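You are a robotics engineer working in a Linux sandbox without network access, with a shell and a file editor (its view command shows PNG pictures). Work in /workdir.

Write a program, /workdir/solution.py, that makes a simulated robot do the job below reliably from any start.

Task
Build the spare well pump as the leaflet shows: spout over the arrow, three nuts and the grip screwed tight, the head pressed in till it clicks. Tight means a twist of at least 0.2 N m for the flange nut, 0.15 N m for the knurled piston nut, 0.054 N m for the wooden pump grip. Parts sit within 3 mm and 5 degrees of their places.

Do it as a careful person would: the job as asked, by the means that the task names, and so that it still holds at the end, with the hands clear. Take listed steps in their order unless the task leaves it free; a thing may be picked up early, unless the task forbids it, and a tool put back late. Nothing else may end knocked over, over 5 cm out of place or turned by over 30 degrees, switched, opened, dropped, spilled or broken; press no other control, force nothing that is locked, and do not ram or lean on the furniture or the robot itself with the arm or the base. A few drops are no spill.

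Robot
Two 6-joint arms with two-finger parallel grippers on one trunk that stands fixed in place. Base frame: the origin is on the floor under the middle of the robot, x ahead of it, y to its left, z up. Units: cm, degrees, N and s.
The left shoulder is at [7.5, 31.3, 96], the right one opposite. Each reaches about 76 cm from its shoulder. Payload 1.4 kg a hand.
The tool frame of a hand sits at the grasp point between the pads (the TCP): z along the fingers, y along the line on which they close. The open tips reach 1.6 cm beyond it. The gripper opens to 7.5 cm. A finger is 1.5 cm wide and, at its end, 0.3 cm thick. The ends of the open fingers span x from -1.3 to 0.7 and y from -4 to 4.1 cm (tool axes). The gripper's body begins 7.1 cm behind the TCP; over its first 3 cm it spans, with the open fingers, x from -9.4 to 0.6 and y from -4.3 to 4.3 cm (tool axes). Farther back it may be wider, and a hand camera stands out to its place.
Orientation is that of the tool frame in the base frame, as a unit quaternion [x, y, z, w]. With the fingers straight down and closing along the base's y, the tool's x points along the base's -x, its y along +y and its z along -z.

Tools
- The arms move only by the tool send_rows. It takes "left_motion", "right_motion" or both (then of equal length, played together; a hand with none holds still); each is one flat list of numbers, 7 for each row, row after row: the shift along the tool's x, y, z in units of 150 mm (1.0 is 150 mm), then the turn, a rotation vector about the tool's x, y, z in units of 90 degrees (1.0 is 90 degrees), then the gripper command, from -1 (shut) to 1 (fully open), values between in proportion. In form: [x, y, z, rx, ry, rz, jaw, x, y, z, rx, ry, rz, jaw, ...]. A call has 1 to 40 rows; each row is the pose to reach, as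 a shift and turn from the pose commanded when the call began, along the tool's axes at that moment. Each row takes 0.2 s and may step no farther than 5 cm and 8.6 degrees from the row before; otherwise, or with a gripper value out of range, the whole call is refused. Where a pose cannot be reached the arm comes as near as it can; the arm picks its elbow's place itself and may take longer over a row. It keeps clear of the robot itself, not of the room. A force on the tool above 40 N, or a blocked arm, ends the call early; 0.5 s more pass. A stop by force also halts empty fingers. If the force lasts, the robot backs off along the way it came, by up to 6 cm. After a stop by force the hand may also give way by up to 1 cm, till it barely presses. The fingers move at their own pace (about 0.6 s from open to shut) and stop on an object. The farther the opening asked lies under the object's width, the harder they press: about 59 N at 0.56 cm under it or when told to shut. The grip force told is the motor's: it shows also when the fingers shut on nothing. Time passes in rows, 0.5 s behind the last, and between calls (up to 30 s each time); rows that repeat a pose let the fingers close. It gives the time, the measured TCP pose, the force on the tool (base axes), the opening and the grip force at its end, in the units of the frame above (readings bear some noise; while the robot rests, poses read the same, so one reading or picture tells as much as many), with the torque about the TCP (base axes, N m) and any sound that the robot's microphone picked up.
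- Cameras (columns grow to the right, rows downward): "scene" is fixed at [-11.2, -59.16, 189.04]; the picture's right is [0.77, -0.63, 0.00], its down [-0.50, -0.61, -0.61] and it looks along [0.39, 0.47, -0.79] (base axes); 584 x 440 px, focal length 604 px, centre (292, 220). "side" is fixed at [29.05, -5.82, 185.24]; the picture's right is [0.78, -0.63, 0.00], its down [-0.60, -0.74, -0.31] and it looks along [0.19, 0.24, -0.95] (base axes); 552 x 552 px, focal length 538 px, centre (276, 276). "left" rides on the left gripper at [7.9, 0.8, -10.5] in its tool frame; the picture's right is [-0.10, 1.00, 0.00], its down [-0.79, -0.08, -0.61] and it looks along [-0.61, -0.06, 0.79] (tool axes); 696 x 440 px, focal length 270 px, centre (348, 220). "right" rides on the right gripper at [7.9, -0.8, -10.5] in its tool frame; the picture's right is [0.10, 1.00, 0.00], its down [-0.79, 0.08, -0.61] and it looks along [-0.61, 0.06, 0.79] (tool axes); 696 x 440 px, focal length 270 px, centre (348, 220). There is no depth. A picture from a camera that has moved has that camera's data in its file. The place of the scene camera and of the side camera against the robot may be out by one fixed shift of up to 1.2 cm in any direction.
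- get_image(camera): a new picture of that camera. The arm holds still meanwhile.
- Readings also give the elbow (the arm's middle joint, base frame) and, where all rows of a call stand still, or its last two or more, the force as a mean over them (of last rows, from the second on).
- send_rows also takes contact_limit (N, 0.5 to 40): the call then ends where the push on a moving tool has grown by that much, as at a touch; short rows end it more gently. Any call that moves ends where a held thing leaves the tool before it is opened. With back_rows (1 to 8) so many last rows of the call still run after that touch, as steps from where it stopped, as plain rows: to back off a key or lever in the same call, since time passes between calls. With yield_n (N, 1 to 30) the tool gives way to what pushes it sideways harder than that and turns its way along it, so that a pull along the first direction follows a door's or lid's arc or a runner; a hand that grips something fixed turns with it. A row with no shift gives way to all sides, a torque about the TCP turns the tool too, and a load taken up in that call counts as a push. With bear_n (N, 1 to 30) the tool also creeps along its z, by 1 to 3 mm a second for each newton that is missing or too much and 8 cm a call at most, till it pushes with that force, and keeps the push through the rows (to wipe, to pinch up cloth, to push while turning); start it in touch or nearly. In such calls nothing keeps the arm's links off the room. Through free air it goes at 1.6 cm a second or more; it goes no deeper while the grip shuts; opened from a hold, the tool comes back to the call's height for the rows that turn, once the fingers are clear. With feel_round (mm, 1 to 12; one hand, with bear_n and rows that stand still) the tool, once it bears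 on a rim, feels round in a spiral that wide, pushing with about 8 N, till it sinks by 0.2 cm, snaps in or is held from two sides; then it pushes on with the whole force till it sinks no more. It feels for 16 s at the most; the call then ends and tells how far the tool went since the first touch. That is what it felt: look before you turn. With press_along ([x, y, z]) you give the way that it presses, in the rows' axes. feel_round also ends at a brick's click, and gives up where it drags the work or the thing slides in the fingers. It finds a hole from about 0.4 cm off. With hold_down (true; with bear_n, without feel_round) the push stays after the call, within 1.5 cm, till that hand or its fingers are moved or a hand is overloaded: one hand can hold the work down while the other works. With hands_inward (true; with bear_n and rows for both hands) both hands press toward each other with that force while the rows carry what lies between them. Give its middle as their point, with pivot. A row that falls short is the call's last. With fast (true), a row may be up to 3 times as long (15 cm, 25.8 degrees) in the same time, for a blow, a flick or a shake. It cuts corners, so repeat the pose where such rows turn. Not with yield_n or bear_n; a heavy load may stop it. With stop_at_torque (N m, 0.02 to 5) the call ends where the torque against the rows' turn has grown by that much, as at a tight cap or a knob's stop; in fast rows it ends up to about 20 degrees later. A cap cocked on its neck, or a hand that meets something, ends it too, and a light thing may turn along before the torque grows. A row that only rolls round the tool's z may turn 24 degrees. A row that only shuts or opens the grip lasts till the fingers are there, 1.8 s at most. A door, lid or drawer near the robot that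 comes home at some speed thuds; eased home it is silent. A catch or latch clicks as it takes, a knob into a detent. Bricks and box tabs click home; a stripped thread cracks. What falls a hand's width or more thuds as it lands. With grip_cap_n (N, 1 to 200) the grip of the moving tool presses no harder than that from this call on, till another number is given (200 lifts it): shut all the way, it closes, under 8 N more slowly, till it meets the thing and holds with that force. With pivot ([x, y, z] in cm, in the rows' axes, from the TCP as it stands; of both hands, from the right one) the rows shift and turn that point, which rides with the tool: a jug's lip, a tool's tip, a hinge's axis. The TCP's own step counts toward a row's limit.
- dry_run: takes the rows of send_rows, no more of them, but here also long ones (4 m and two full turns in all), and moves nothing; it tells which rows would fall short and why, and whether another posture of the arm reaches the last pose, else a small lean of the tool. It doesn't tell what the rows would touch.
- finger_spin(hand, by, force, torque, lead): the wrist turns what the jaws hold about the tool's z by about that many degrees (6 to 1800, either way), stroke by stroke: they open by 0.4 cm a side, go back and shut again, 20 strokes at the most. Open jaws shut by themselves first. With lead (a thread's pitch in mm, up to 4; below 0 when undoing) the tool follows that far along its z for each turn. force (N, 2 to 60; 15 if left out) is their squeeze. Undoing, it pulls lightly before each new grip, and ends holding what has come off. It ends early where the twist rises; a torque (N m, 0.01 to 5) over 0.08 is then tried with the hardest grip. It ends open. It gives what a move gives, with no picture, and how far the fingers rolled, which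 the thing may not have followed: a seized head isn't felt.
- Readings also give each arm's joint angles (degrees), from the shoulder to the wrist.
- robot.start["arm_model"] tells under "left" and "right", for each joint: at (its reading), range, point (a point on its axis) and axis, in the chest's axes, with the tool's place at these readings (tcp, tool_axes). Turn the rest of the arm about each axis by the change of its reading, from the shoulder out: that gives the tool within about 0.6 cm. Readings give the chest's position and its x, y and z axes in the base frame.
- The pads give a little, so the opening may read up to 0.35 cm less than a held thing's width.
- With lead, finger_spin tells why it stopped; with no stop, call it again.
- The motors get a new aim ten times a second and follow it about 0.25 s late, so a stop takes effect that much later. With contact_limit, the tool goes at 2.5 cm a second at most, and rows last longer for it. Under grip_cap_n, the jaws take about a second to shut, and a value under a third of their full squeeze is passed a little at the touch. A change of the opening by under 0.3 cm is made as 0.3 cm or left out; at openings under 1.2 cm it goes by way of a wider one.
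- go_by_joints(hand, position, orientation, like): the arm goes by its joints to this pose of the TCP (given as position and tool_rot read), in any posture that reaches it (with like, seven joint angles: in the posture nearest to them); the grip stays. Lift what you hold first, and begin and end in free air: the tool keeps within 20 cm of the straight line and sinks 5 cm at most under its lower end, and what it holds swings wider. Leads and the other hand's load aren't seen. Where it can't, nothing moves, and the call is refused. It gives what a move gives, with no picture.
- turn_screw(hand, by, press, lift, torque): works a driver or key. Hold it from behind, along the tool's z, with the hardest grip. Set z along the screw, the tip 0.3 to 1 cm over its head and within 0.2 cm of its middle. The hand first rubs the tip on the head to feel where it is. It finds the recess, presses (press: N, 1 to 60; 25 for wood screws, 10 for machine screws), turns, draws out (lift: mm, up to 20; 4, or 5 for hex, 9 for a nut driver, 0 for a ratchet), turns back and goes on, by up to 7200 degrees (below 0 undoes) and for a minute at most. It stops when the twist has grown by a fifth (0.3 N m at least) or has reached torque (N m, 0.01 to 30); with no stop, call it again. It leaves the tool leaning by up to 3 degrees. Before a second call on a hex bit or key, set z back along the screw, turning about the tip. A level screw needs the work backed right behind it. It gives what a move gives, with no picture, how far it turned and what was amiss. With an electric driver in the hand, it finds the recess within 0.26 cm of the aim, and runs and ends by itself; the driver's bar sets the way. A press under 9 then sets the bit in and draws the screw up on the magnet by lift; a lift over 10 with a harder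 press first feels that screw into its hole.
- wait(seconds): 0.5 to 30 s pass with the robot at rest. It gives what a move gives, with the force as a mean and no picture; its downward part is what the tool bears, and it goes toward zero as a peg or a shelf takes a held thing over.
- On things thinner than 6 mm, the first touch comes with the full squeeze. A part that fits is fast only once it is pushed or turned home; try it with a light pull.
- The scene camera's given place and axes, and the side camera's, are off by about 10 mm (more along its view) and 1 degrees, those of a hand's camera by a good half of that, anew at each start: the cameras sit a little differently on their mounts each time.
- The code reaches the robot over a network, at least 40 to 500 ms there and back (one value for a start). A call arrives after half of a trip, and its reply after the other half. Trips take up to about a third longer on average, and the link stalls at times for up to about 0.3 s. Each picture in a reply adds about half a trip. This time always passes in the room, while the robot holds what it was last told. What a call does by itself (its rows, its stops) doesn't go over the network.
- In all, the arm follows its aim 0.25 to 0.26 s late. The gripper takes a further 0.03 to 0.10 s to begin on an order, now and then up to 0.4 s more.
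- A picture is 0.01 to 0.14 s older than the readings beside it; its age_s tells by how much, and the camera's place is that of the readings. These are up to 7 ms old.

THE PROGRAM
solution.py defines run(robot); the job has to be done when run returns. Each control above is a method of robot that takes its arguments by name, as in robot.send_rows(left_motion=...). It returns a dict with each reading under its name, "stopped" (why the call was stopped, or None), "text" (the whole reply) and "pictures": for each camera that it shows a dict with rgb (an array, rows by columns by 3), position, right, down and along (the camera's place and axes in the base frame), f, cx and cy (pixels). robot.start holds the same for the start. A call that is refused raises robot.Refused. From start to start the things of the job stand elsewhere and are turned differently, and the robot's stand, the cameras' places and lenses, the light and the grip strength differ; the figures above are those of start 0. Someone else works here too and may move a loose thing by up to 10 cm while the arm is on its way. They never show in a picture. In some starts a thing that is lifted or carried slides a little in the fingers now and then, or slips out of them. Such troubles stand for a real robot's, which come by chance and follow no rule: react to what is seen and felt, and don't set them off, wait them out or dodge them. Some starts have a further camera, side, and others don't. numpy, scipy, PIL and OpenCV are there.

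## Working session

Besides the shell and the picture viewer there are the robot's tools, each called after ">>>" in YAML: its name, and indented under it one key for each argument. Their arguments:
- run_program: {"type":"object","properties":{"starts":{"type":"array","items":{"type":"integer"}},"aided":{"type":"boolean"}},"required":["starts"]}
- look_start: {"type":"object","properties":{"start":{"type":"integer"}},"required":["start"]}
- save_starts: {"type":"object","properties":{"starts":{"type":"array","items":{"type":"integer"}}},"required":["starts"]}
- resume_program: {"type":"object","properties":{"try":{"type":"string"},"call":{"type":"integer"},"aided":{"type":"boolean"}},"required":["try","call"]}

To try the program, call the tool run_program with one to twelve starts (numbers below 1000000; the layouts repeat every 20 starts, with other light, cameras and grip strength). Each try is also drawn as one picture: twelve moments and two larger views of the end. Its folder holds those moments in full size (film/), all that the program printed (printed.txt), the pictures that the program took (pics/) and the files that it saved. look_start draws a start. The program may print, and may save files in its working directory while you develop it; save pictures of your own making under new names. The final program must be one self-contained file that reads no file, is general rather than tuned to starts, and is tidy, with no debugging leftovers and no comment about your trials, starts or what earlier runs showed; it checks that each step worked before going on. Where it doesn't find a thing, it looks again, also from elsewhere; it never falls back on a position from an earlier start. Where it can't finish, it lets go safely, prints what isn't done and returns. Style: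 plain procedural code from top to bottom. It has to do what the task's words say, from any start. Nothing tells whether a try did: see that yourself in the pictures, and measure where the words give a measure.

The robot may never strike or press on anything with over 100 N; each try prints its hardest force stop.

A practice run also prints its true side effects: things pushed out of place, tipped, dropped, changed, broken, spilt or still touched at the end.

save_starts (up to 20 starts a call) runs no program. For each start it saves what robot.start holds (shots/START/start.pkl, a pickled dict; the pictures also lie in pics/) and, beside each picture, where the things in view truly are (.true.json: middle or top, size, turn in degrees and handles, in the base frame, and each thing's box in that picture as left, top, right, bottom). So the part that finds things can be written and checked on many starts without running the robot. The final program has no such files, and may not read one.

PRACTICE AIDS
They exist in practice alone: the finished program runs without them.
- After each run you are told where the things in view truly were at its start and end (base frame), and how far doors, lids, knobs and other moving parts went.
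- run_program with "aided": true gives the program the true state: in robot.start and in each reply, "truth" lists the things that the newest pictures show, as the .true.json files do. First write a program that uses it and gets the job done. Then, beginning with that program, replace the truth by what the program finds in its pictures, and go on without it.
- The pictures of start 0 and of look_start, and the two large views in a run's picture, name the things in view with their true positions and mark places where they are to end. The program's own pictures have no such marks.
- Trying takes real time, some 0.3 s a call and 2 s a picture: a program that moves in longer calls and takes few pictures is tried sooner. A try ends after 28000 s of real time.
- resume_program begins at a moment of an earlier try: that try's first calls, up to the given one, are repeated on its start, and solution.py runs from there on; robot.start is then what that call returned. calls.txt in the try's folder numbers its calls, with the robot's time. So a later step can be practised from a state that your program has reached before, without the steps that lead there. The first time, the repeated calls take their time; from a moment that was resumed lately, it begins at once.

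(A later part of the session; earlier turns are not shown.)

```bash
cd /workdir; cat src/f_find.py src/g_plan.py
```

```text
# ---------------------------------------------------------------- finding things by their colours

# Against the board's colour, in logarithms: mean and spread of red/green, blue/green and green; correlation; weight.
PALETTE = ((WOOD, 0.00, 0.00, -0.05, 0.029, 0.038, 0.30, -0.26, 4.0),
           (TABLE, 0.12, -0.06, -0.49, 0.038, 0.054, 0.30, -0.48, 3.0),
           (DARK, -0.02, 0.08, -1.30, 0.053, 0.096, 0.45, -0.63, 0.14),
           (DARK, -0.12, 0.23, -1.00, 0.037, 0.039, 0.48, -0.29, 0.85),
           (BLUE, -0.24, 0.46, -0.92, 0.106, 0.114, 0.45, -0.85, 0.12),
           (BLUE, -0.54, 0.68, -0.85, 0.160, 0.090, 0.45, -0.85, 0.84),
           (BRASS, 0.22, -0.88, -0.79, 0.084, 0.431, 0.40, -0.77, 0.49),
           (BRASS, 0.13, -0.70, -0.49, 0.049, 0.182, 0.40, -0.57, 0.35),
           (BRASS, -0.02, -0.27, 0.09, 0.071, 0.277, 0.30, -0.69, 0.12),
           (LEATHER, 0.31, -0.17, -1.12, 0.101, 0.109, 0.42, -0.61, 1.0),
           (HANDLE, 0.26, -0.23, -0.73, 0.060, 0.111, 0.35, -0.71, 1.0),
           (STEEL, -0.09, 0.18, 0.10, 0.040, 0.050, 0.20, -0.40, 1.0))
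# For each part: its main colour, a point deep inside that colour, and the radius of its base.
MARKS = {'foot': (DARK, (4, 7, 1.4), 6.0), 'gasket': (DARK, (0, 3.8, 0.15), 4.0), 'barrel': (BLUE, (0, 0, 4), 3.0),
         'poppet': (BRASS, (0, 0, 1.7), 0.9), 'nut1': (DARK, (0, 0, 0.8), 0.8), 'nut2': (DARK, (0, 0, 0.8), 0.8),
         'piston': (BRASS, (0, 0, 0.7), 2.05), 'seal': (LEATHER, (0, 0, 0.7), 2.15), 'knurl': (BRASS, (0, 0, 1.3), 1.2),
         'head': (BLUE, (0, 0, 0.8), 2.1), 'grip': (HANDLE, (0, 0, 2.77), 1.0)}


def grid(xs, ys, z):
    return level(np.stack(np.meshgrid(xs, ys, indexing='ij'), -1).reshape(-1, 2), z)


def paint(view):
    """Gives each pixel its chances of being of each colour, with the board's wood as the reference."""
    if 'board' in world.frames:
        points, band = apply(where('board'), grid(np.arange(-14, 15), np.arange(-40, 41), 0)), (40, 90)
    else:
        points, band = grid(np.arange(32, 70), np.arange(-30, 45), BOARD_TOP), (60, 90)
    points = points[in_picture(view, points)]
    points = points[~hidden(view.T[:3, 3], points, view.hands + obstacles())]
    logs = np.log(view.rgb + 0.02)
    logs = np.stack([logs[..., 0] - logs[..., 1], logs[..., 2] - logs[..., 1], logs[..., 1]], -1)
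    if len(points) > 40:
        wood = logs[sample(logs, project(view, points)[0])]
        low, high = np.percentile(wood[:, 2], band)
        wood = np.median(wood[(wood[:, 2] >= low) & (wood[:, 2] <= high)], 0)
        if view.hand not in world.wood or norm((wood - world.wood[view.hand])[:2]) < 0.08:
            world.wood[view.hand] = wood
    logs -= world.wood.get(view.hand, np.float32((0.15, -0.3, -0.3)))
    view.colours = np.zeros(logs.shape[:2] + (9,), np.float32)
    view.colours[..., STEEL] = 0.02
    for colour, *mean, red, blue, green, link, weight in PALETTE:
        r, b, g = np.moveaxis((logs - np.float32(mean)) / np.float32((red, blue, green)), -1, 0)
        away = ((r * r - 2 * link * r * b + b * b) / (1 - link ** 2) + g * g).clip(max=60)
        view.colours[..., colour] += np.exp(-0.5 * away) * (weight / (15.75 * red * blue * green * (1 - link ** 2) ** 0.5))
    view.colours /= view.colours.sum(-1, keepdims=True)
    view.colours[..., GREY] = view.colours[..., DARK] + view.colours[..., STEEL]


def uncovered(view, bodies):
    """A picture that is 0 where the bodies are and 1 elsewhere."""
    free = np.ones(view.rgb.shape[:2], np.uint8)
    for body, T in bodies:
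        for solid in body.solids:
            pixels, depth = project(view, apply(T, solid.corners))
            if depth.max() > 2 and solid.colour not in (WOOD, STEEL):
                cv2.fillConvexPoly(free, cv2.convexHull(np.rint(pixels).astype(np.int32)), 0)
    free = cv2.erode(free, np.ones((3, 3)))
    free[[0, -1]] = free[:, [0, -1]] = 0
    return free.astype(np.float32)


def find_board(view):
    xs, ys = np.arange(15.0, 95), np.arange(-70.0, 85)
    pixels = sample(view.rgb, project(view, grid(xs, ys, BOARD_TOP))[0])
    plan = ((2 * view.colours[..., WOOD] - 1) * uncovered(view, view.hands))[pixels].reshape(len(xs), len(ys))
    best = (300, None)
    for angle in range(-24, 25, 4):
        cells = apply(turn(Z, -angle), grid(np.arange(-25, 26), np.arange(-46, 47), 0))
        pattern = ((np.abs(cells[:, 0]) < 16) & (np.abs(cells[:, 1]) < 42)).reshape(51, 93).astype(np.float32)
        _, score, _, (j, i) = cv2.minMaxLoc(cv2.matchTemplate(plan, pattern, cv2.TM_CCORR))
        if score > best[0]:
            best = (score, shift(xs[i + 25], ys[j + 46], BOARD_TOP) @ turn(Z, angle))
    if best[1] is not None:
        set_frame('board', None, best[1], (3, 3, 0.01, 0.02, 0.02, 3))
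    return best[1] is not None


def inside_board(points):
    """How far points lie inside the board's edge, seen from above."""
    local = apply(inverse(where('board')), points)
    return np.minimum(16 - np.abs(local[..., 0]), 42 - np.abs(local[..., 1]))


def ground(points):
    return np.where(inside_board(points) > 0, BOARD_TOP, TABLE_TOP) if 'board' in world.frames else BOARD_TOP


def rests(name):
    """The ways a part may lie on a level top: the turn of each, and the height of its origin over the top."""
    headings = 24 if name in ('foot', 'gasket', 'barrel', 'grip') else 1
    ways = [(turn(Z, 360 * i / headings), 0.8 if name == 'gasket' else 0.0) for i in range(headings)]
    if name == 'knurl':
        ways += [(turn(Z, heading) @ turn(Y, 90), 1.2) for heading in range(0, 180, 20)]
    if name == 'piston':
        ways += [(turn(Z, heading) @ turn(Y, 96), 2.05) for heading in range(0, 360, 6)]
    if name == 'seal':
        ways += [(turn(Z, bearing(where('board')[:3, 0]) + heading) @ turn(Y, 28), 1.0) for heading in range(0, 360, 90)]
    return ways


def stable(name, way, spots):
    """Tells at which spots a part can rest in this way: the seal leans outward over the board's edge, and only there."""
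    inside = inside_board(spots)
    if name != 'seal':
        return np.ones(len(spots), bool)
    if way[2, 2] > 0.99:
        return (inside > 0) | (inside < -1.9)
    return (inside < 0) & (inside > -2.4) & (inside_board(spots + way[:3, 2]) < inside - 0.3)


def match(body, T, moves, masked_views, slack):
    """For each move of a shape, how well its colours begin at its outline, give or take some slack."""
    total, count = np.zeros(len(moves)), np.full(len(moves), 4.0)
    for view, mask in masked_views:
        index, outline = facing_edges(view, body, T)
        index = index[outline & (body.colour[index] != STEEL)]
        edge, eye = trace(view, body, T, index[::len(index) // 70 + 1]), view.T[:3, 3]
        outward = unit(edge.rows[:, :3]) * (slack + 1.6 * edge.depth / view.f)[:, None]
        outer = ~hidden(eye, eye + 2 * (edge.points + outward - eye), [(body, T)])
        inside, outside = (sample(mask, project(view, (edge.points + side * outward)[outer] + moves[:, None])[0])
                           for side in (-1, 1))
        seen, colours = mask[inside] * mask[outside], (edge.colour[outer],)
        total += ((view.colours[inside + colours] - view.colours[outside + colours]) * seen).sum(1)
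        count += seen.sum(1)
    return total / count


def find_lens(hand, views):
    """Finds roughly how a camera sits on its mount, from where its own fingers show."""
    axes = LENS[hand][:3, :3]
    moves = np.vstack([grid(*[np.arange(-1.8, 1.8, 0.12)] * 2, depth) for depth in np.arange(-2.4, 2.5, 0.4)])
    scores = -0.01 * ((moves / (0.5, 0.5, 0.8)) ** 2).sum(1)
    for view in views:
        for side, finger in FINGERS.items():
            scores += match(finger, view.tool @ shift(y=side * view.gap[hand] / 2), moves @ (view.tool[:3, :3] @ axes).T,
                            [(view, uncovered(view, []))], 0.03)
    rows = (where(hand)[:3, :3] @ axes).T @ point_rows(hand, where(hand)[:3, 3], hand + ' lens')
    learn(rows, moves[scores.argmax()], (0.07, 0.07, 0.3))


def scan(name, views, masks):
    """Likely poses of a part on the board or the table, as (score, pose), by the match of its outline."""
    colour, core, base = MARKS[name]
    spacing = 0.8 if base >= 3 else 0.35
    spots = apply(where('board'), grid(np.arange(-22, 24, spacing), np.arange(-60, 60, spacing), 0))
    spots = spots[inside_board(spots) > (-2 if base >= 3 else -20)]
    found, heights = [], {}
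    for way, lift in rests(name):
        heights.setdefault(round(lift + apply(way, core)[2], 1), []).append(way @ shift(*-np.array(core)))
    for height, ways in heights.items():
        spots[:, 2] = ground(spots) + height
        body = DISC if name == 'piston' and ways[0][2, 2] > 0.5 else SHAPES[name]
        pixels = [sample(view.rgb, project(view, spots)[0]) for view in views]
        seen = np.array([mask[p] for mask, p in zip(masks, pixels)])
        votes = sum(view.colours[p + (colour,)] * s for view, p, s in zip(views, pixels, seen)) / (seen.sum(0) + 0.3)
        left = np.nonzero(votes > 0.4)[0]
        for _ in range(20):
            if not len(left):
                break
            near = norm(spots[left] - spots[left[votes[left].argmax()]]) < 3 + base
            group, left = left[near], left[~near]
            middle = spots[group].mean(0)
            order = np.argsort([norm(view.T[:3, 3] - middle) / (s[group].mean() + 0.01) for view, s in zip(views, seen)])
            best = [(views[i], masks[i]) for i in order[:3]]
            for way in ways if len(group) * spacing ** 2 > 0.15 * base ** 2 else ():
                scores = match(body, shift(*middle) @ way, spots[group] - middle, best, 0.5 * spacing - 0.1)
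                scores -= ~stable(name, way, spots[group])
                found.append((scores.max(), shift(*spots[group[scores.argmax()]]) @ way, body, best))
    found.sort(key=lambda entry: -entry[0])
    moves, finer = spacing * grid(np.linspace(-1, 1, 7), np.linspace(-1, 1, 7), 0), []
    for _, T, body, best in found[:8]:
        for angle in np.arange(-6, 7, 1.5) if norm(apply(T, body.at - core)[:, :2] - T[:2, 3]).max() > 4 else (0,):
            turned = turn(Z, angle, apply(T, core)) @ T
            scores = match(body, turned, moves, best, 0.08) - ~stable(name, T, apply(T, core) + moves)
            finer.append((scores.max(), shift(*moves[scores.argmax()]) @ turned))
    return finer


def lay(name, T):
    """Enters a part that was found lying at about this pose."""
    tilt = 0.2 if T[2, 2] > 0.99 else 5 if name == 'seal' else 3
    set_frame(name, None, T, np.zeros(6))
    loosen(name, (0.4, 0.4, 0.3 if name == 'gasket' else 0.03 + 0.03 * tilt, tilt, tilt, 6), shift(*apply(T, MARKS[name][1])))


def search(names, views):
    """Finds those of the named parts that the views show, the clearest one first, and tells which they are."""
    away = names + [rider for name in names for rider in carried(name)]
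    parts = [(SHAPES[name], where(name)) for name in world.frames if name in SHAPES and name not in away]
    masks = [uncovered(view, parts + view.hands) for view in views]
    entries = sorted(((score, name, T) for name in names for score, T in scan(name, views, masks)), key=lambda e: -e[0])
    found = {}
    for score, name, T in entries:
        if score > 0.35 and name not in found and distance(apply(T, [MARKS[name][1]]), found.values())[0] > 0.5:
            lay(name, T)
            found[name] = SHAPES[name], T
    return list(found)


# ---------------------------------------------------------------- keeping clear

LEAFLET = shape([loft(level(rectangle(16.5, 45, -23, 23), -1.2), level(rectangle(31, 45, -23, 23), 27), WOOD)], 50.0)
TRUNK = shape([slab(rectangle(-20, 17.8, -45, 45), 50, 88, DARK), tube(10, 88, 140, DARK, x=-8)]
              + [tube(8, 88, 100, DARK, *shoulder(hand)[:2]) for hand in HANDS], 50.0)
# Balls that cover the gripper's body, its wrist and its camera: x, y, z and radius.
BALLS = np.array([(x, y, -8.2, 2.2) for x in (-7.4, -4.3, -1.2) for y in (-2.3, 2.3)]
                 + [(-4.4, 0, -12, 3.2), (-4.4, 0, -16.6, 3.6), (-8.5, 0, -16.6, 4.2), (0.5, 0, -11, 1.0),
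                    (3, 0, -11, 0.8), (5.5, 0, -11, 0.8), (8.5, 0.8, -11.2, 1.6)])


def hand_balls(hand, poses, gap):
    """Middles and radii of balls that cover a hand and its forearm, for many poses."""
    points = [apply(shift(y=side * gap / 2), FINGERS[side].at[::3]) for side in (1, -1)]
    points += [[(x, side * (gap / 2 + 2.4), z) for x in (-9.3, -6, -2.5, 0.9) for z in (-6, -9)] for side in (1, -1)]
    points = np.vstack(points)
    radii = np.r_[0.7 * np.clip(-(points[:, 2] + 1) / 5, 0, 1), BALLS[:, 3], np.full(5, 4.5)]
    points = np.vstack([points, BALLS[:, :3] * (1, SIDE[hand], 1)])
    middles = points @ poses[:, :3, :3].transpose(0, 2, 1) + poses[:, None, :3, 3]
    return np.concatenate([middles, forearm(hand, poses)], 1), radii


def carried(holder):
    """The parts that ride with a hand or with another part."""
    held = [name for name in PARTS if name in world.frames and world.frames[name].parent == holder]
    return held + [rider for name in held for rider in carried(name)]


def obstacles(skip=()):
    bodies = [(SHAPES[name], where(name)) for name in PARTS if name in world.frames and name not in skip]
    return bodies + ([(LEAFLET, where('board'))] if 'board' in world.frames else [])


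def clearance(hand, poses, gap, bodies, load=(), other=None):
    """For each pose, how far a hand and its load are from the top, the bodies, the other hand and the end of reach."""
    poses = np.array(poses)
    readings = poses @ (inverse(where(hand)) @ shift(*world.errors[hand][18:]) @ world.read[hand])
    readings[:, :3, 3] -= world.errors[hand][18:]
    result = joints(hand, readings)[1] / 2 - 1
    reached = result > -1
    if reached.any():
        poses = poses[reached]
        middles, radii = hand_balls(hand, poses, gap)
        if len(load):
            middles = np.concatenate([middles, load @ poses[:, :3, :3].transpose(0, 2, 1) + poses[:, None, :3, 3]], 1)
            radii = np.r_[radii, np.zeros(len(load))]
        points = middles.reshape(-1, 3)
        free = distance(points, bodies + [(TRUNK, np.eye(4))], 8.5) - np.tile(0.7 * (radii == BALLS[-1, 3]), len(poses))
        free = np.minimum(free, points[:, 2] - ground(points) + 0.3)
        if other is not None:
            free = np.minimum(free, distance_to_hand(points, OTHER[hand], other))
        result[reached] = np.minimum(result[reached], (free.reshape(len(poses), -1) - radii).min(1))
    return result


def distance_to_hand(points, hand, T):
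    middles, radii = hand_balls(hand, T[None], world.gap[hand])
    result = distance(points, hand_bodies(T, world.gap[hand]), 8.5)
    for middle, radius in zip(middles[0][radii > 0.75], radii[radii > 0.75]):
        result = np.minimum(result, norm(points - middle) - radius)
    return result


def load_points(hand):
    points = [apply(inverse(where(hand)) @ where(name), SHAPES[name].at[::5]) for name in carried(hand)]
    return np.vstack(points) if points else ()


def natural(hand, T, offset, share):
    """A pose moved from T toward the shoulder, aside and up, and turned by some share toward the arm's own direction."""
    out = unit((T[:3, 3] - shoulder(hand)) * (1, 1, 0))
    point = T[:3, 3] + offset @ np.array([-out, np.cross(Z, out), Z])
    pitch = between(T[:3, 2], -Z)
    easy = aim(point, bearing(out), pitch if carried(hand) else max(pitch, 45))
    T = shift(*point - T[:3, 3]) @ T
    return T @ pose(share * step_of(inverse(T) @ easy))


def find_way(hand, goal, gap):
    """The shortest of many ways by which a hand gets to a goal untouched, with its load over the table, or None."""
    start, bodies, load, other = where(hand), obstacles(carried(hand)), load_points(hand), where(OTHER[hand])
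    ends = clearance(hand, [start, goal], gap, bodies, load, other) - 0.25
    chance, ways, top = np.random.default_rng(1), [[start, goal]], max(start[2, 3], goal[2, 3])
    for i in range(600):
        size, vias = 3 + i / 24, []
        for T in (start, goal):
            offset = size * chance.uniform((-0.5, -0.6, 0), (1, 0.6, 1)) * (1, i % 3 == 0, 1)
            vias.append(natural(hand, T, offset + (top - T[2, 3]) * chance.integers(2) * Z, max(chance.uniform(-0.5, 1), 0)))
        ways.append([start] + (vias, vias[:1], vias[1:], vias)[i % 4] + [goal])
    if len(load):
        rim = min(inside_board(start[:3, 3]), inside_board(goal[:3, 3]), 0) - 0.1
        ways = [way for way in ways if min(inside_board(T[:3, 3]) for T in way) > rim]
    ways.sort(key=lambda way: sum(norm(b[:3, 3] - a[:3, 3]) for a, b in zip(way, way[1:])))
    for berth in (2.0, 0.6):
        for way in ways:
            poses = [start] + [T for a, b in zip(way, way[1:]) for T in glide(a, b, 1.5, 6.0)]
            gone = np.r_[0, np.cumsum(norm(np.diff([T[:3, 3] for T in poses], axis=0)))]
            need = np.minimum(berth, np.minimum(ends[0] + 0.15 * gone, ends[1] + 0.15 * (gone[-1] - gone)))
            if all((clearance(hand, poses[k::4], gap, bodies, load, other) >= need[k::4]).all()
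                   for k in (2, 0, 1, 3) if k < len(poses)):
                return way[1:]
    return None
```

```bash
cd /workdir; cat src/h_move.py src/j_screw.py src/k_foot.py
```

```text
# ---------------------------------------------------------------- moving and looking

TRIM_LIMIT = np.array([1.5, 1.5, 1.5, 4, 4, 4])
# Degrees by which each joint trails its command per N m.
GIVE = np.degrees(1 / np.array([360, 360, 360, 13.5, 13.5, 13.5]))
# A thing counts as lost once it has been missed in this many pictures in a row.
MISSES = 3


def note(reply):
    world.reply = reply
    world.clicked |= 'snap' in reply['text'] or 'click' in reply['text']
    for hand in HANDS:
        note_pose(hand, read_pose(reply, hand))
        world.gap[hand] = reply[hand + '_finger_gap']


def send(legs, **options):
    """Plays rows of (commanded pose, opening) for one hand or both, and tells whether all of them ran."""
    motion = {}
    for hand, rows in legs.items():
        back = inverse(world.sent[hand])
        motion[hand + '_motion'] = [float(value) for T, gap in rows
                                    for value in (*step_of(back @ T) / (15, 15, 15, 90, 90, 90), 2 * gap / OPEN - 1)]
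    reply = world.robot.send_rows(**motion, **options)
    note(reply)
    done = not reply['stopped'] and 'out of reach' not in reply['text']
    for hand, rows in legs.items():
        world.sent[hand], world.jaw[hand] = rows[-1]
        if not done:
            world.sent[hand], world.trim[hand] = world.read[hand], np.eye(4)
    for hand, grasp in list(world.grasp.items()):
        if grasp.part == 'gasket' and 'left the tool' in (reply['stopped'] or '') or world.gap[hand] < grasp.least:
            release(hand)
            world.misses[grasp.part] = MISSES
            raise Trouble(f'the {grasp.part} has slipped out of the {hand} hand')
    return done


def command(hand, T):
    return reading_for(hand, T) @ world.trim[hand]


def play(hand, poses, gap):
    return all(send({hand: [(T, gap) for T in poses[i:i + 40]]}) for i in range(0, len(poses), 40))


def go(hand, T, gap=None, step=2.0):
    """Moves a hand straight to a pose."""
    return play(hand, glide(world.sent[hand], command(hand, T), step, 8.2), world.jaw[hand] if gap is None else gap)


def miss(hand, T):
    """How far a hand is from a pose, with 8 degrees counted as a centimetre."""
    step = step_of(inverse(where(hand)) @ T)
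    return max(norm(step[:3]), norm(step[3:]) / 8)


def settle(hand, T, marks, tolerance, upward=0.4):
    """Moves through free air until the marks, given in the tool's axes, truly are where the pose T puts them."""
    for _ in range(8):
        go(hand, T)
        misses = apply(T, marks) - apply(where(hand), marks)
        if norm(misses * (1, 1, upward)).max() < tolerance:
            break
        step = step_of(inverse(where(hand)) @ T)
        trim = step_of(world.trim[hand]) + step * (0.9 if norm(step[:3]) > 0.3 else 0.4)
        world.trim[hand] = pose(trim.clip(-TRIM_LIMIT, TRIM_LIMIT))


def push(hand, stations):
    """Commands a hand so far beyond each (pose, point, force) that its soft joints put that force on the point."""
    poses = [world.sent[hand]]
    for T, point, force in stations:
        reading = command(hand, T)
        q = joints(hand, reading)[0]
        ideal, axes, _ = chain(hand, q)
        torques = np.degrees(axes.T @ np.r_[force, np.cross(point, force)]) / 100
        beyond = chain(hand, q + torques * (GIVE + world.errors[hand][12:18]))[0] @ inverse(ideal) @ reading
        poses += glide(poses[-1], beyond, 1.0, 3.0)
    return play(hand, poses[1:] + 3 * poses[-1:], world.jaw[hand])


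def set_jaws(hand, gap, rows=1, **options):
    send({hand: [(world.sent[hand], min(gap, OPEN))] * rows}, **options)


def travel(hand, goal, gap=None, first=True):
    """Takes a hand through free air to a pose; if need be, the other hand gets out of the way."""
    for attempt in range(3):
        way = find_way(hand, goal, world.gap[hand] if gap is None else max(gap, world.gap[hand]))
        if not carried(hand):
            world.trim[hand] = np.eye(4)
        if way is not None and all(go(hand, T, gap, 4.0) for T in way):
            return
        if attempt == 0 and first and not carried(OTHER[hand]):
            park(OTHER[hand], False)
        elif way is None:
            break
    raise Trouble(f'the {hand} hand finds no free way')


def park(hand, first=True):
    T = aim((27, 38 * SIDE[hand], 101), -10 * SIDE[hand], 20)
    if miss(hand, T) > 3:
        travel(hand, T, None, first)


def park_both():
    for hand in sorted(HANDS, key=lambda hand: -where(hand)[1, 3] * SIDE[hand]):
        park(hand)


def make_room(hand):
    if not carried(OTHER[hand]):
        park(OTHER[hand])


def picture(hand):
    squeezed = [world.gap[holder] + 0.1 for holder, grasp in world.grasp.items() if grasp.part == 'gasket']
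    SHAPES['gasket'] = gasket_shape(min(squeezed + [GASKET_WIDTH]) / GASKET_WIDTH)
    view = new_view(hand, world.robot.get_image(camera=hand)['pictures'][hand])
    paint(view)
    return view


def count_misses(report):
    for name, verdict in report.items():
        if name in PARTS and verdict.size > 40:
            world.misses[name] = world.misses[name] + 1 if poor(verdict) else 0


def look(hand):
    view = picture(hand)
    view.report = digest(view)
    count_misses(view.report)
    return view


def look_both(hand):
    return look(OTHER[hand]), look(hand)


def watch(hand, point, partner):
    """Sets a hand's camera on a point, looking across the line of sight of the partner hand at the given pose."""
    poses = [aim(point, heading, pitch) @ shift(-1.5, 0, -far)
             for heading in range(-120, 121, 10) for pitch in (35, 50, 65, 80) for far in (7, 11, 15, 20)]
    free = clearance(hand, poses, OPEN, obstacles(), other=partner)
    bodies = hand_bodies(partner, world.gap[OTHER[hand]]) + obstacles(carried(OTHER[hand]))
    sight = unit((point - apply(partner, LENS[OTHER[hand]][:3, 3])) * (1, 1, 0))
    best = (-9, None)
    for T, room in zip(poses, free):
        if room > 2:
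            eye = apply(T, LENS[hand][:3, 3])
            way = unit(point - eye)
            marks = point - 1.2 * way + np.outer((-0.5, 0, 0.5), np.cross(way, Z)) + 0.3 * Z
            score = (1 - abs(way @ sight) - 0.5 * abs(way[2] + 0.4) - hidden(eye, marks, bodies).mean()
                     - 0.03 * norm(point - eye) + 0.1 * min(room, 5) - 0.002 * miss(hand, T))
            best = max(best, (score, T), key=lambda entry: entry[0])
    if best[1] is None:
        raise Trouble(f'the {hand} hand finds no place to watch from')
    if miss(hand, best[1]) > 2:
        travel(hand, best[1], OPEN)


# ---------------------------------------------------------------- screwing

def find_on_seat(name, views):
    """Finds how far down its stud or rod a part sits, and lets it ride with that from now on."""
    depths = np.arange(SEATS[name].rest - (0.05 if name == 'knurl' else 0.7), SEATS[name].home + 0.3, 0.05)
    scores = match(SHAPES[name], where(SEATS[name].base) @ shift(*SEATS[name].point), -np.outer(depths, Z),
                   [(view, uncovered(view, view.hands)) for view in views], 0.05)
    seat(name, depths[scores.argmax()], (0.03, 0.03, 0.1, 1, 1, 0.1))
    for view in views:
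        view.report = digest(view)
    expect(name, *views)


def plan_strokes(hand, key, pitches):
    """The hold and the widest free range of headings for turning a part clockwise about its axis, or None."""
    name, other = GRASPS[key].part, where(OTHER[hand]) if carried(OTHER[hand]) else None
    headings, bodies, best = np.arange(130, -131, -5), obstacles([name, 'seal'] if name == 'knurl' else [name]), (0, None)
    for pitch in pitches:
        job = SimpleNamespace(key=key, hold=hold_on(key, 0, pitch), gap=GRASPS[key].width + 1.4)
        poses = np.array([stroke_pose(job, heading) for heading in headings])
        sunk = shift(z=0 if name == 'piston' else depth_of(name) - SEATS[name].home) @ poses
        free = np.minimum(*(clearance(hand, P, job.gap, bodies, other=other) for P in (poses, sunk)))
        free[1:][np.abs(np.diff(joints(hand, poses)[0][:, :3], axis=0)).max(1) > 7] = 0
        for count in range(5, 18):
            room = np.lib.stride_tricks.sliding_window_view(free, count).min(1)
            score = count + 10 * min(room.max(), 0.7) + min(room.max(), 2)
            if room.max() > 0.2 and score > best[0]:
                windows = np.nonzero(room > room.max() - 0.08)[0]
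                job.first = headings[windows[len(windows) // 2]]
                job.last = job.first - 5 * (count - 1)
                best = (score, job)
    return best[1]


def find_strokes(hand, key, pitches):
    job = make_way(partial(plan_strokes, hand, key, pitches))
    if not job:
        raise Trouble(f'the {hand} hand has no room to turn the {GRASPS[key].part}')
    return job


def stroke_pose(job, heading):
    grasp = GRASPS[job.key]
    return shift(*apply(where(grasp.part), grasp.point) - grasp.point + 0.3 * Z) @ turn(Z, heading) @ job.hold


def sweep(hand, job, start, end, gap, count=5):
    """Rows that work the jaws and then take a hand round the job's axis, easing in and out."""
    shares = (1 - np.cos(np.linspace(0, np.pi, count + 1))) / 2
    return [(command(hand, stroke_pose(job, start + share * (end - start))), gap) for share in shares]


def begin_strokes(hand, job):
    middle = (job.first + job.last) / 2
    travel(hand, stroke_pose(job, middle) @ shift(z=-3), job.gap)
    expect(GRASPS[job.key].part, look(hand))
    settle(hand, stroke_pose(job, middle), [GRASPS[job.key].pads], 0.15, 1.0)
    world.trim[hand] = pose(step_of(world.trim[hand]) * (0.5, 0.5, 0.5, 0, 0, 0))
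    send({hand: sweep(hand, job, middle, job.first, job.gap)}, fast=True)


def three_strokes(jobs):
    """Turns parts on by three quick strokes, with one hand or with both; after a stop the hands begin anew."""
    legs = {}
    for hand, job in jobs.items():
        shut = 0.1 if job.key == 'neck' else GRASPS[job.key].width - 0.35
        legs[hand] = 3 * (sweep(hand, job, job.first, job.last, shut) + sweep(hand, job, job.last, job.first, job.gap))
    if not send(legs, fast=True):
        for hand, job in jobs.items():
            set_jaws(hand, job.gap, 2)
            go(hand, shift(z=0.3) @ where(hand) @ shift(z=-3))
            look(hand)
        for hand, job in jobs.items():
            begin_strokes(hand, job)


def run_down(jobs):
    """Turns nuts down their threads until they sink no farther."""
    depths = {hand: [] for hand in jobs}
    for hand, job in jobs.items():
        begin_strokes(hand, job)
    while jobs:
        three_strokes(jobs)
        things_may_slide(1)
        for hand, job in list(jobs.items()):
            loosen(job.key, (0, 0, 0.1, 0, 0, 0))
            if OTHER[hand] in world.grasp:
                slacken(OTHER[hand], 0.5)
            look(hand)
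            depths[hand].append(depth_of(job.key))
            stalled = len(depths[hand]) > 3 and depths[hand][-1] < max(depths[hand][:-3]) + 0.05
            if stalled and depths[hand][-1] < SEATS[job.key].home - 0.25:
                raise Trouble(f'the {job.key} does not run down its thread')
            if stalled or depths[hand][-1] > SEATS[job.key].home - 0.02:
                jobs = {other: jobs[other] for other in jobs if other != hand}


def twist_on(hand, name):
    """The twist, in N m, with which a part resists a hand that turns it clockwise."""
    lever = (where(hand) - where(name))[:3, 3] / 100
    return world.reply[hand + '_wrist_torque'][2] + np.cross(lever, world.reply[hand + '_force'])[2]


def hard_stroke(hand, job, enough):
    """One slow stroke with the hardest grip, cut short at enough twist; gives the highest twist that it met."""
    go(hand, stroke_pose(job, job.first), job.gap)
    shut_on(hand, GRASPS[job.key], 200)
    headings, felt = np.linspace(job.first, max(job.last, job.first - 60), 6), []
    for start, end in zip(headings, headings[1:]):
        rows = sweep(hand, job, start, end, 0.0, 2)[1:]
        send({hand: rows + rows[-1:] * 3})
        felt.append(twist_on(hand, job.key))
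        if felt[-1] > enough:
            break
    set_jaws(hand, job.gap, 4)
    friction = twist_on(hand, job.key)
    go(hand, stroke_pose(job, end))
    send({hand: sweep(hand, job, end, job.first, job.gap)}, fast=True)
    return max(felt) - friction


def tighten(hand, job, twist):
    """Makes hard strokes until two of them have met this twist."""
    felt = []
    while sum(value > twist for value in felt) < 2:
        if len(felt) == 20:
            raise Trouble(f'the {job.key} does not get tight')
        felt.append(hard_stroke(hand, job, twist + 0.12))
        things_may_slide(1.5)
        loosen(job.key, (0, 0, 0.03, 0, 0, 0))
        if OTHER[hand] in world.grasp:
            slacken(OTHER[hand], 0.5)
        look(hand)
    if depth_of(job.key) < SEATS[job.key].home - 0.25:
        raise Trouble(f'the {job.key} is stuck above its seat')
    withdraw(hand)


# ---------------------------------------------------------------- bringing the foot within reach of both hands

# Drawn by a stud, the foot turns about a point this far along the line of its studs; the pull that it takes.
TRAIL, PULL = 18.0, 11.0


def strain(points):
    """How far a place for the foot is outside of where both hands work at ease."""
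    far = np.max([norm((points - shoulder(hand))[..., :2]) for hand in HANDS], 0)
    return np.max([far - 56.5, points[..., 0] - 52.5, 50.5 - points[..., 0], 0 * far], 0)


def foot_goal():
    """The nearest handy pose at which the foot is free on the board, its arrow toward the robot."""
    outline = SHAPES['foot'].at[::10] * (-1, -1, 0)
    bodies = obstacles(['foot', *SMALL_PARTS, *carried('foot')]) + racks()
    spots = grid(np.arange(46, 70), np.arange(-12, 25), BOARD_TOP)
    for spot in spots[np.argsort(4 * strain(spots) + norm(spots - where('foot')[:3, 3]))]:
        if inside_board(outline + spot).min() > 0 and distance(outline + spot + 2 * Z, bodies, 6).min() > 4.5:
            return shift(*spot) @ turn(Z, 180)
    raise Trouble('there is no room for the foot')


def dragged(T, key, way):
    """The poses through which the foot goes when a stud is drawn along a straight way."""
    poses, count = [T], int(norm(way)) + 1
    for _ in range(count):
        stud = apply(poses[-1], GRASPS[key].point)
        line = unit((stud - poses[-1][:3, 3]) * (1, 1, 0))
        angle = np.degrees(np.cross(line, way / count)[2] / TRAIL)
        poses.append(shift(*way / count) @ turn(Z, angle, stud) @ poses[-1])
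    return poses


def next_drag(T, goal):
    """Which stud to draw next and along what way, or None if the foot is near enough to its goal."""
    skew = wrap(bearing(goal[:3, 0]) - bearing(T[:3, 0]))
    near = norm((goal - T)[:2, 3])
    if abs(skew) < 10 and (near < 1.5 or near < 4 and strain(T[:3, 3]) < 2):
        return None
    ahead = goal @ turn(Z, np.clip(skew, -50, 50) - skew)
    ways = {key: (apply(ahead, GRASPS[key].point) - apply(T, GRASPS[key].point)) * (1, 1, 0) for key in ('stud1', 'stud2')}
    for key, way in ways.items():
        across = np.cross(Z, unit((apply(T, GRASPS[key].point) - T[:3, 3]) * (1, 1, 0)))
        way += across * np.clip(skew / 15, -5, 5) * (abs(skew) > 30)
    key = max(ways, key=lambda key: norm(ways[key]))
    return key, ways[key] * min(1, 12 / norm(ways[key]))


def foot_track(goal):
    poses = [where('foot')]
    for _ in range(20):
        drag = next_drag(poses[-1], goal)
        if drag:
            poses += dragged(poses[-1], *drag)[2::2]
    return [(SHAPES['foot'], T) for T in poses + [goal]]


def off_track(name, track):
    """Tells whether a part is out of the way of the foot, and, if it is the standing piston, of the hands."""
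    points = apply(where(name), SHAPES[name].at[::5])
    points[:, 2] = BOARD_TOP + 0.7
    if name == 'piston' and where(name)[2, 2] > 0.5:
        return distance(points, track, 9).min() > 5 and norm((lanes() - points[0])[:, :2]).min() > 8
    return distance(points, track, 9).min() > 2


def find_foot(hand, guess, stud):
    """Finds how the foot has turned about the stud by which it was drawn."""
    view, moves = picture(hand), grid(*[np.arange(-1.5, 1.6, 0.3)] * 2, 0)
    turned = [turn(Z, angle, stud) @ guess for angle in range(-24, 25, 3)]
    masked = [(view, uncovered(view, view.hands))]
    scores = np.array([match(SHAPES['foot'], T, moves, masked, 0.15) for T in turned])
    i, j = np.unravel_index(scores.argmax(), scores.shape)
    lay('foot', shift(*moves[j]) @ turned[i])
    view.report = digest(view)
    expect('foot', view)


def plan_drag(goal):
    """The stud, the way, the hand and the hold for the next drag, or None."""
    key, way = next_drag(where('foot'), goal)
    other = 'stud1' if key == 'stud2' else 'stud2'
    for key, way in ((key, way), (key, way / 2), (other, 6 * unit((goal - where('foot'))[:3, 3]))):
        poses, point = dragged(where('foot'), key, way), GRASPS[key].point

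        def rate(hand, holds):
            return np.min([clearance(hand, shift(*apply(T, point) - apply(poses[0], point)) @ poses[0] @ holds,
                                     GRASPS[key].opening, obstacles(['foot']) + [(FAR_STUD[key], T)]) - 0.5
                           for T in (poses[0], poses[len(poses) // 2], poses[-1])], 0)

        taker = choose_hold(key, poses[0], (40, 30, 50, 60), rate)
        if taker:
            return key, way, *taker
    return None


def drag(key, way, hand, hold):
    reach(hand, key, hold)
    shut_on(hand, GRASPS[key], 200)
    start, stud = where(hand), apply(where('foot'), GRASPS[key].point)
    steps = np.linspace(0, 1, int(norm(way) / 0.7) + 2)
    for share, pull in ((steps[:1], PULL), (steps[1:], PULL), (steps[-1:], 0)):
        if not push(hand, [(shift(*way * s) @ start, stud + way * s, pull * unit(way)) for s in share]):
            break
    moved = (where(hand) - start)[:3, 3] * (1, 1, 0)
    set_jaws(hand, GRASPS[key].opening, 2)
    go(hand, shift(z=3) @ where(hand) @ shift(z=-5))
    find_foot(hand, dragged(where('foot'), key, moved)[-1], stud + moved)


def place_foot():
    goal = foot_goal()
    world.site = goal[:3, 3]
    for _ in range(30):
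        if not next_drag(where('foot'), goal):
            world.site, world.track = where('foot')[:3, 3], []
            return
        track = foot_track(goal)
        world.track = track[::3] + track[-1:]
        blocking = [name for name in SMALL_PARTS if not on_seat(name) and not off_track(name, track)]
        if blocking:
            name = min(blocking, key=lambda name: where(name)[0, 3] - 50 * (name == 'piston'))
            move_aside(name, partial(off_track, name, track))
        else:
            plan = make_way(partial(plan_drag, goal))
            if not plan:
                raise Trouble('the foot is out of reach')
            drag(*plan)
    raise Trouble('the foot does not get to its place')
```

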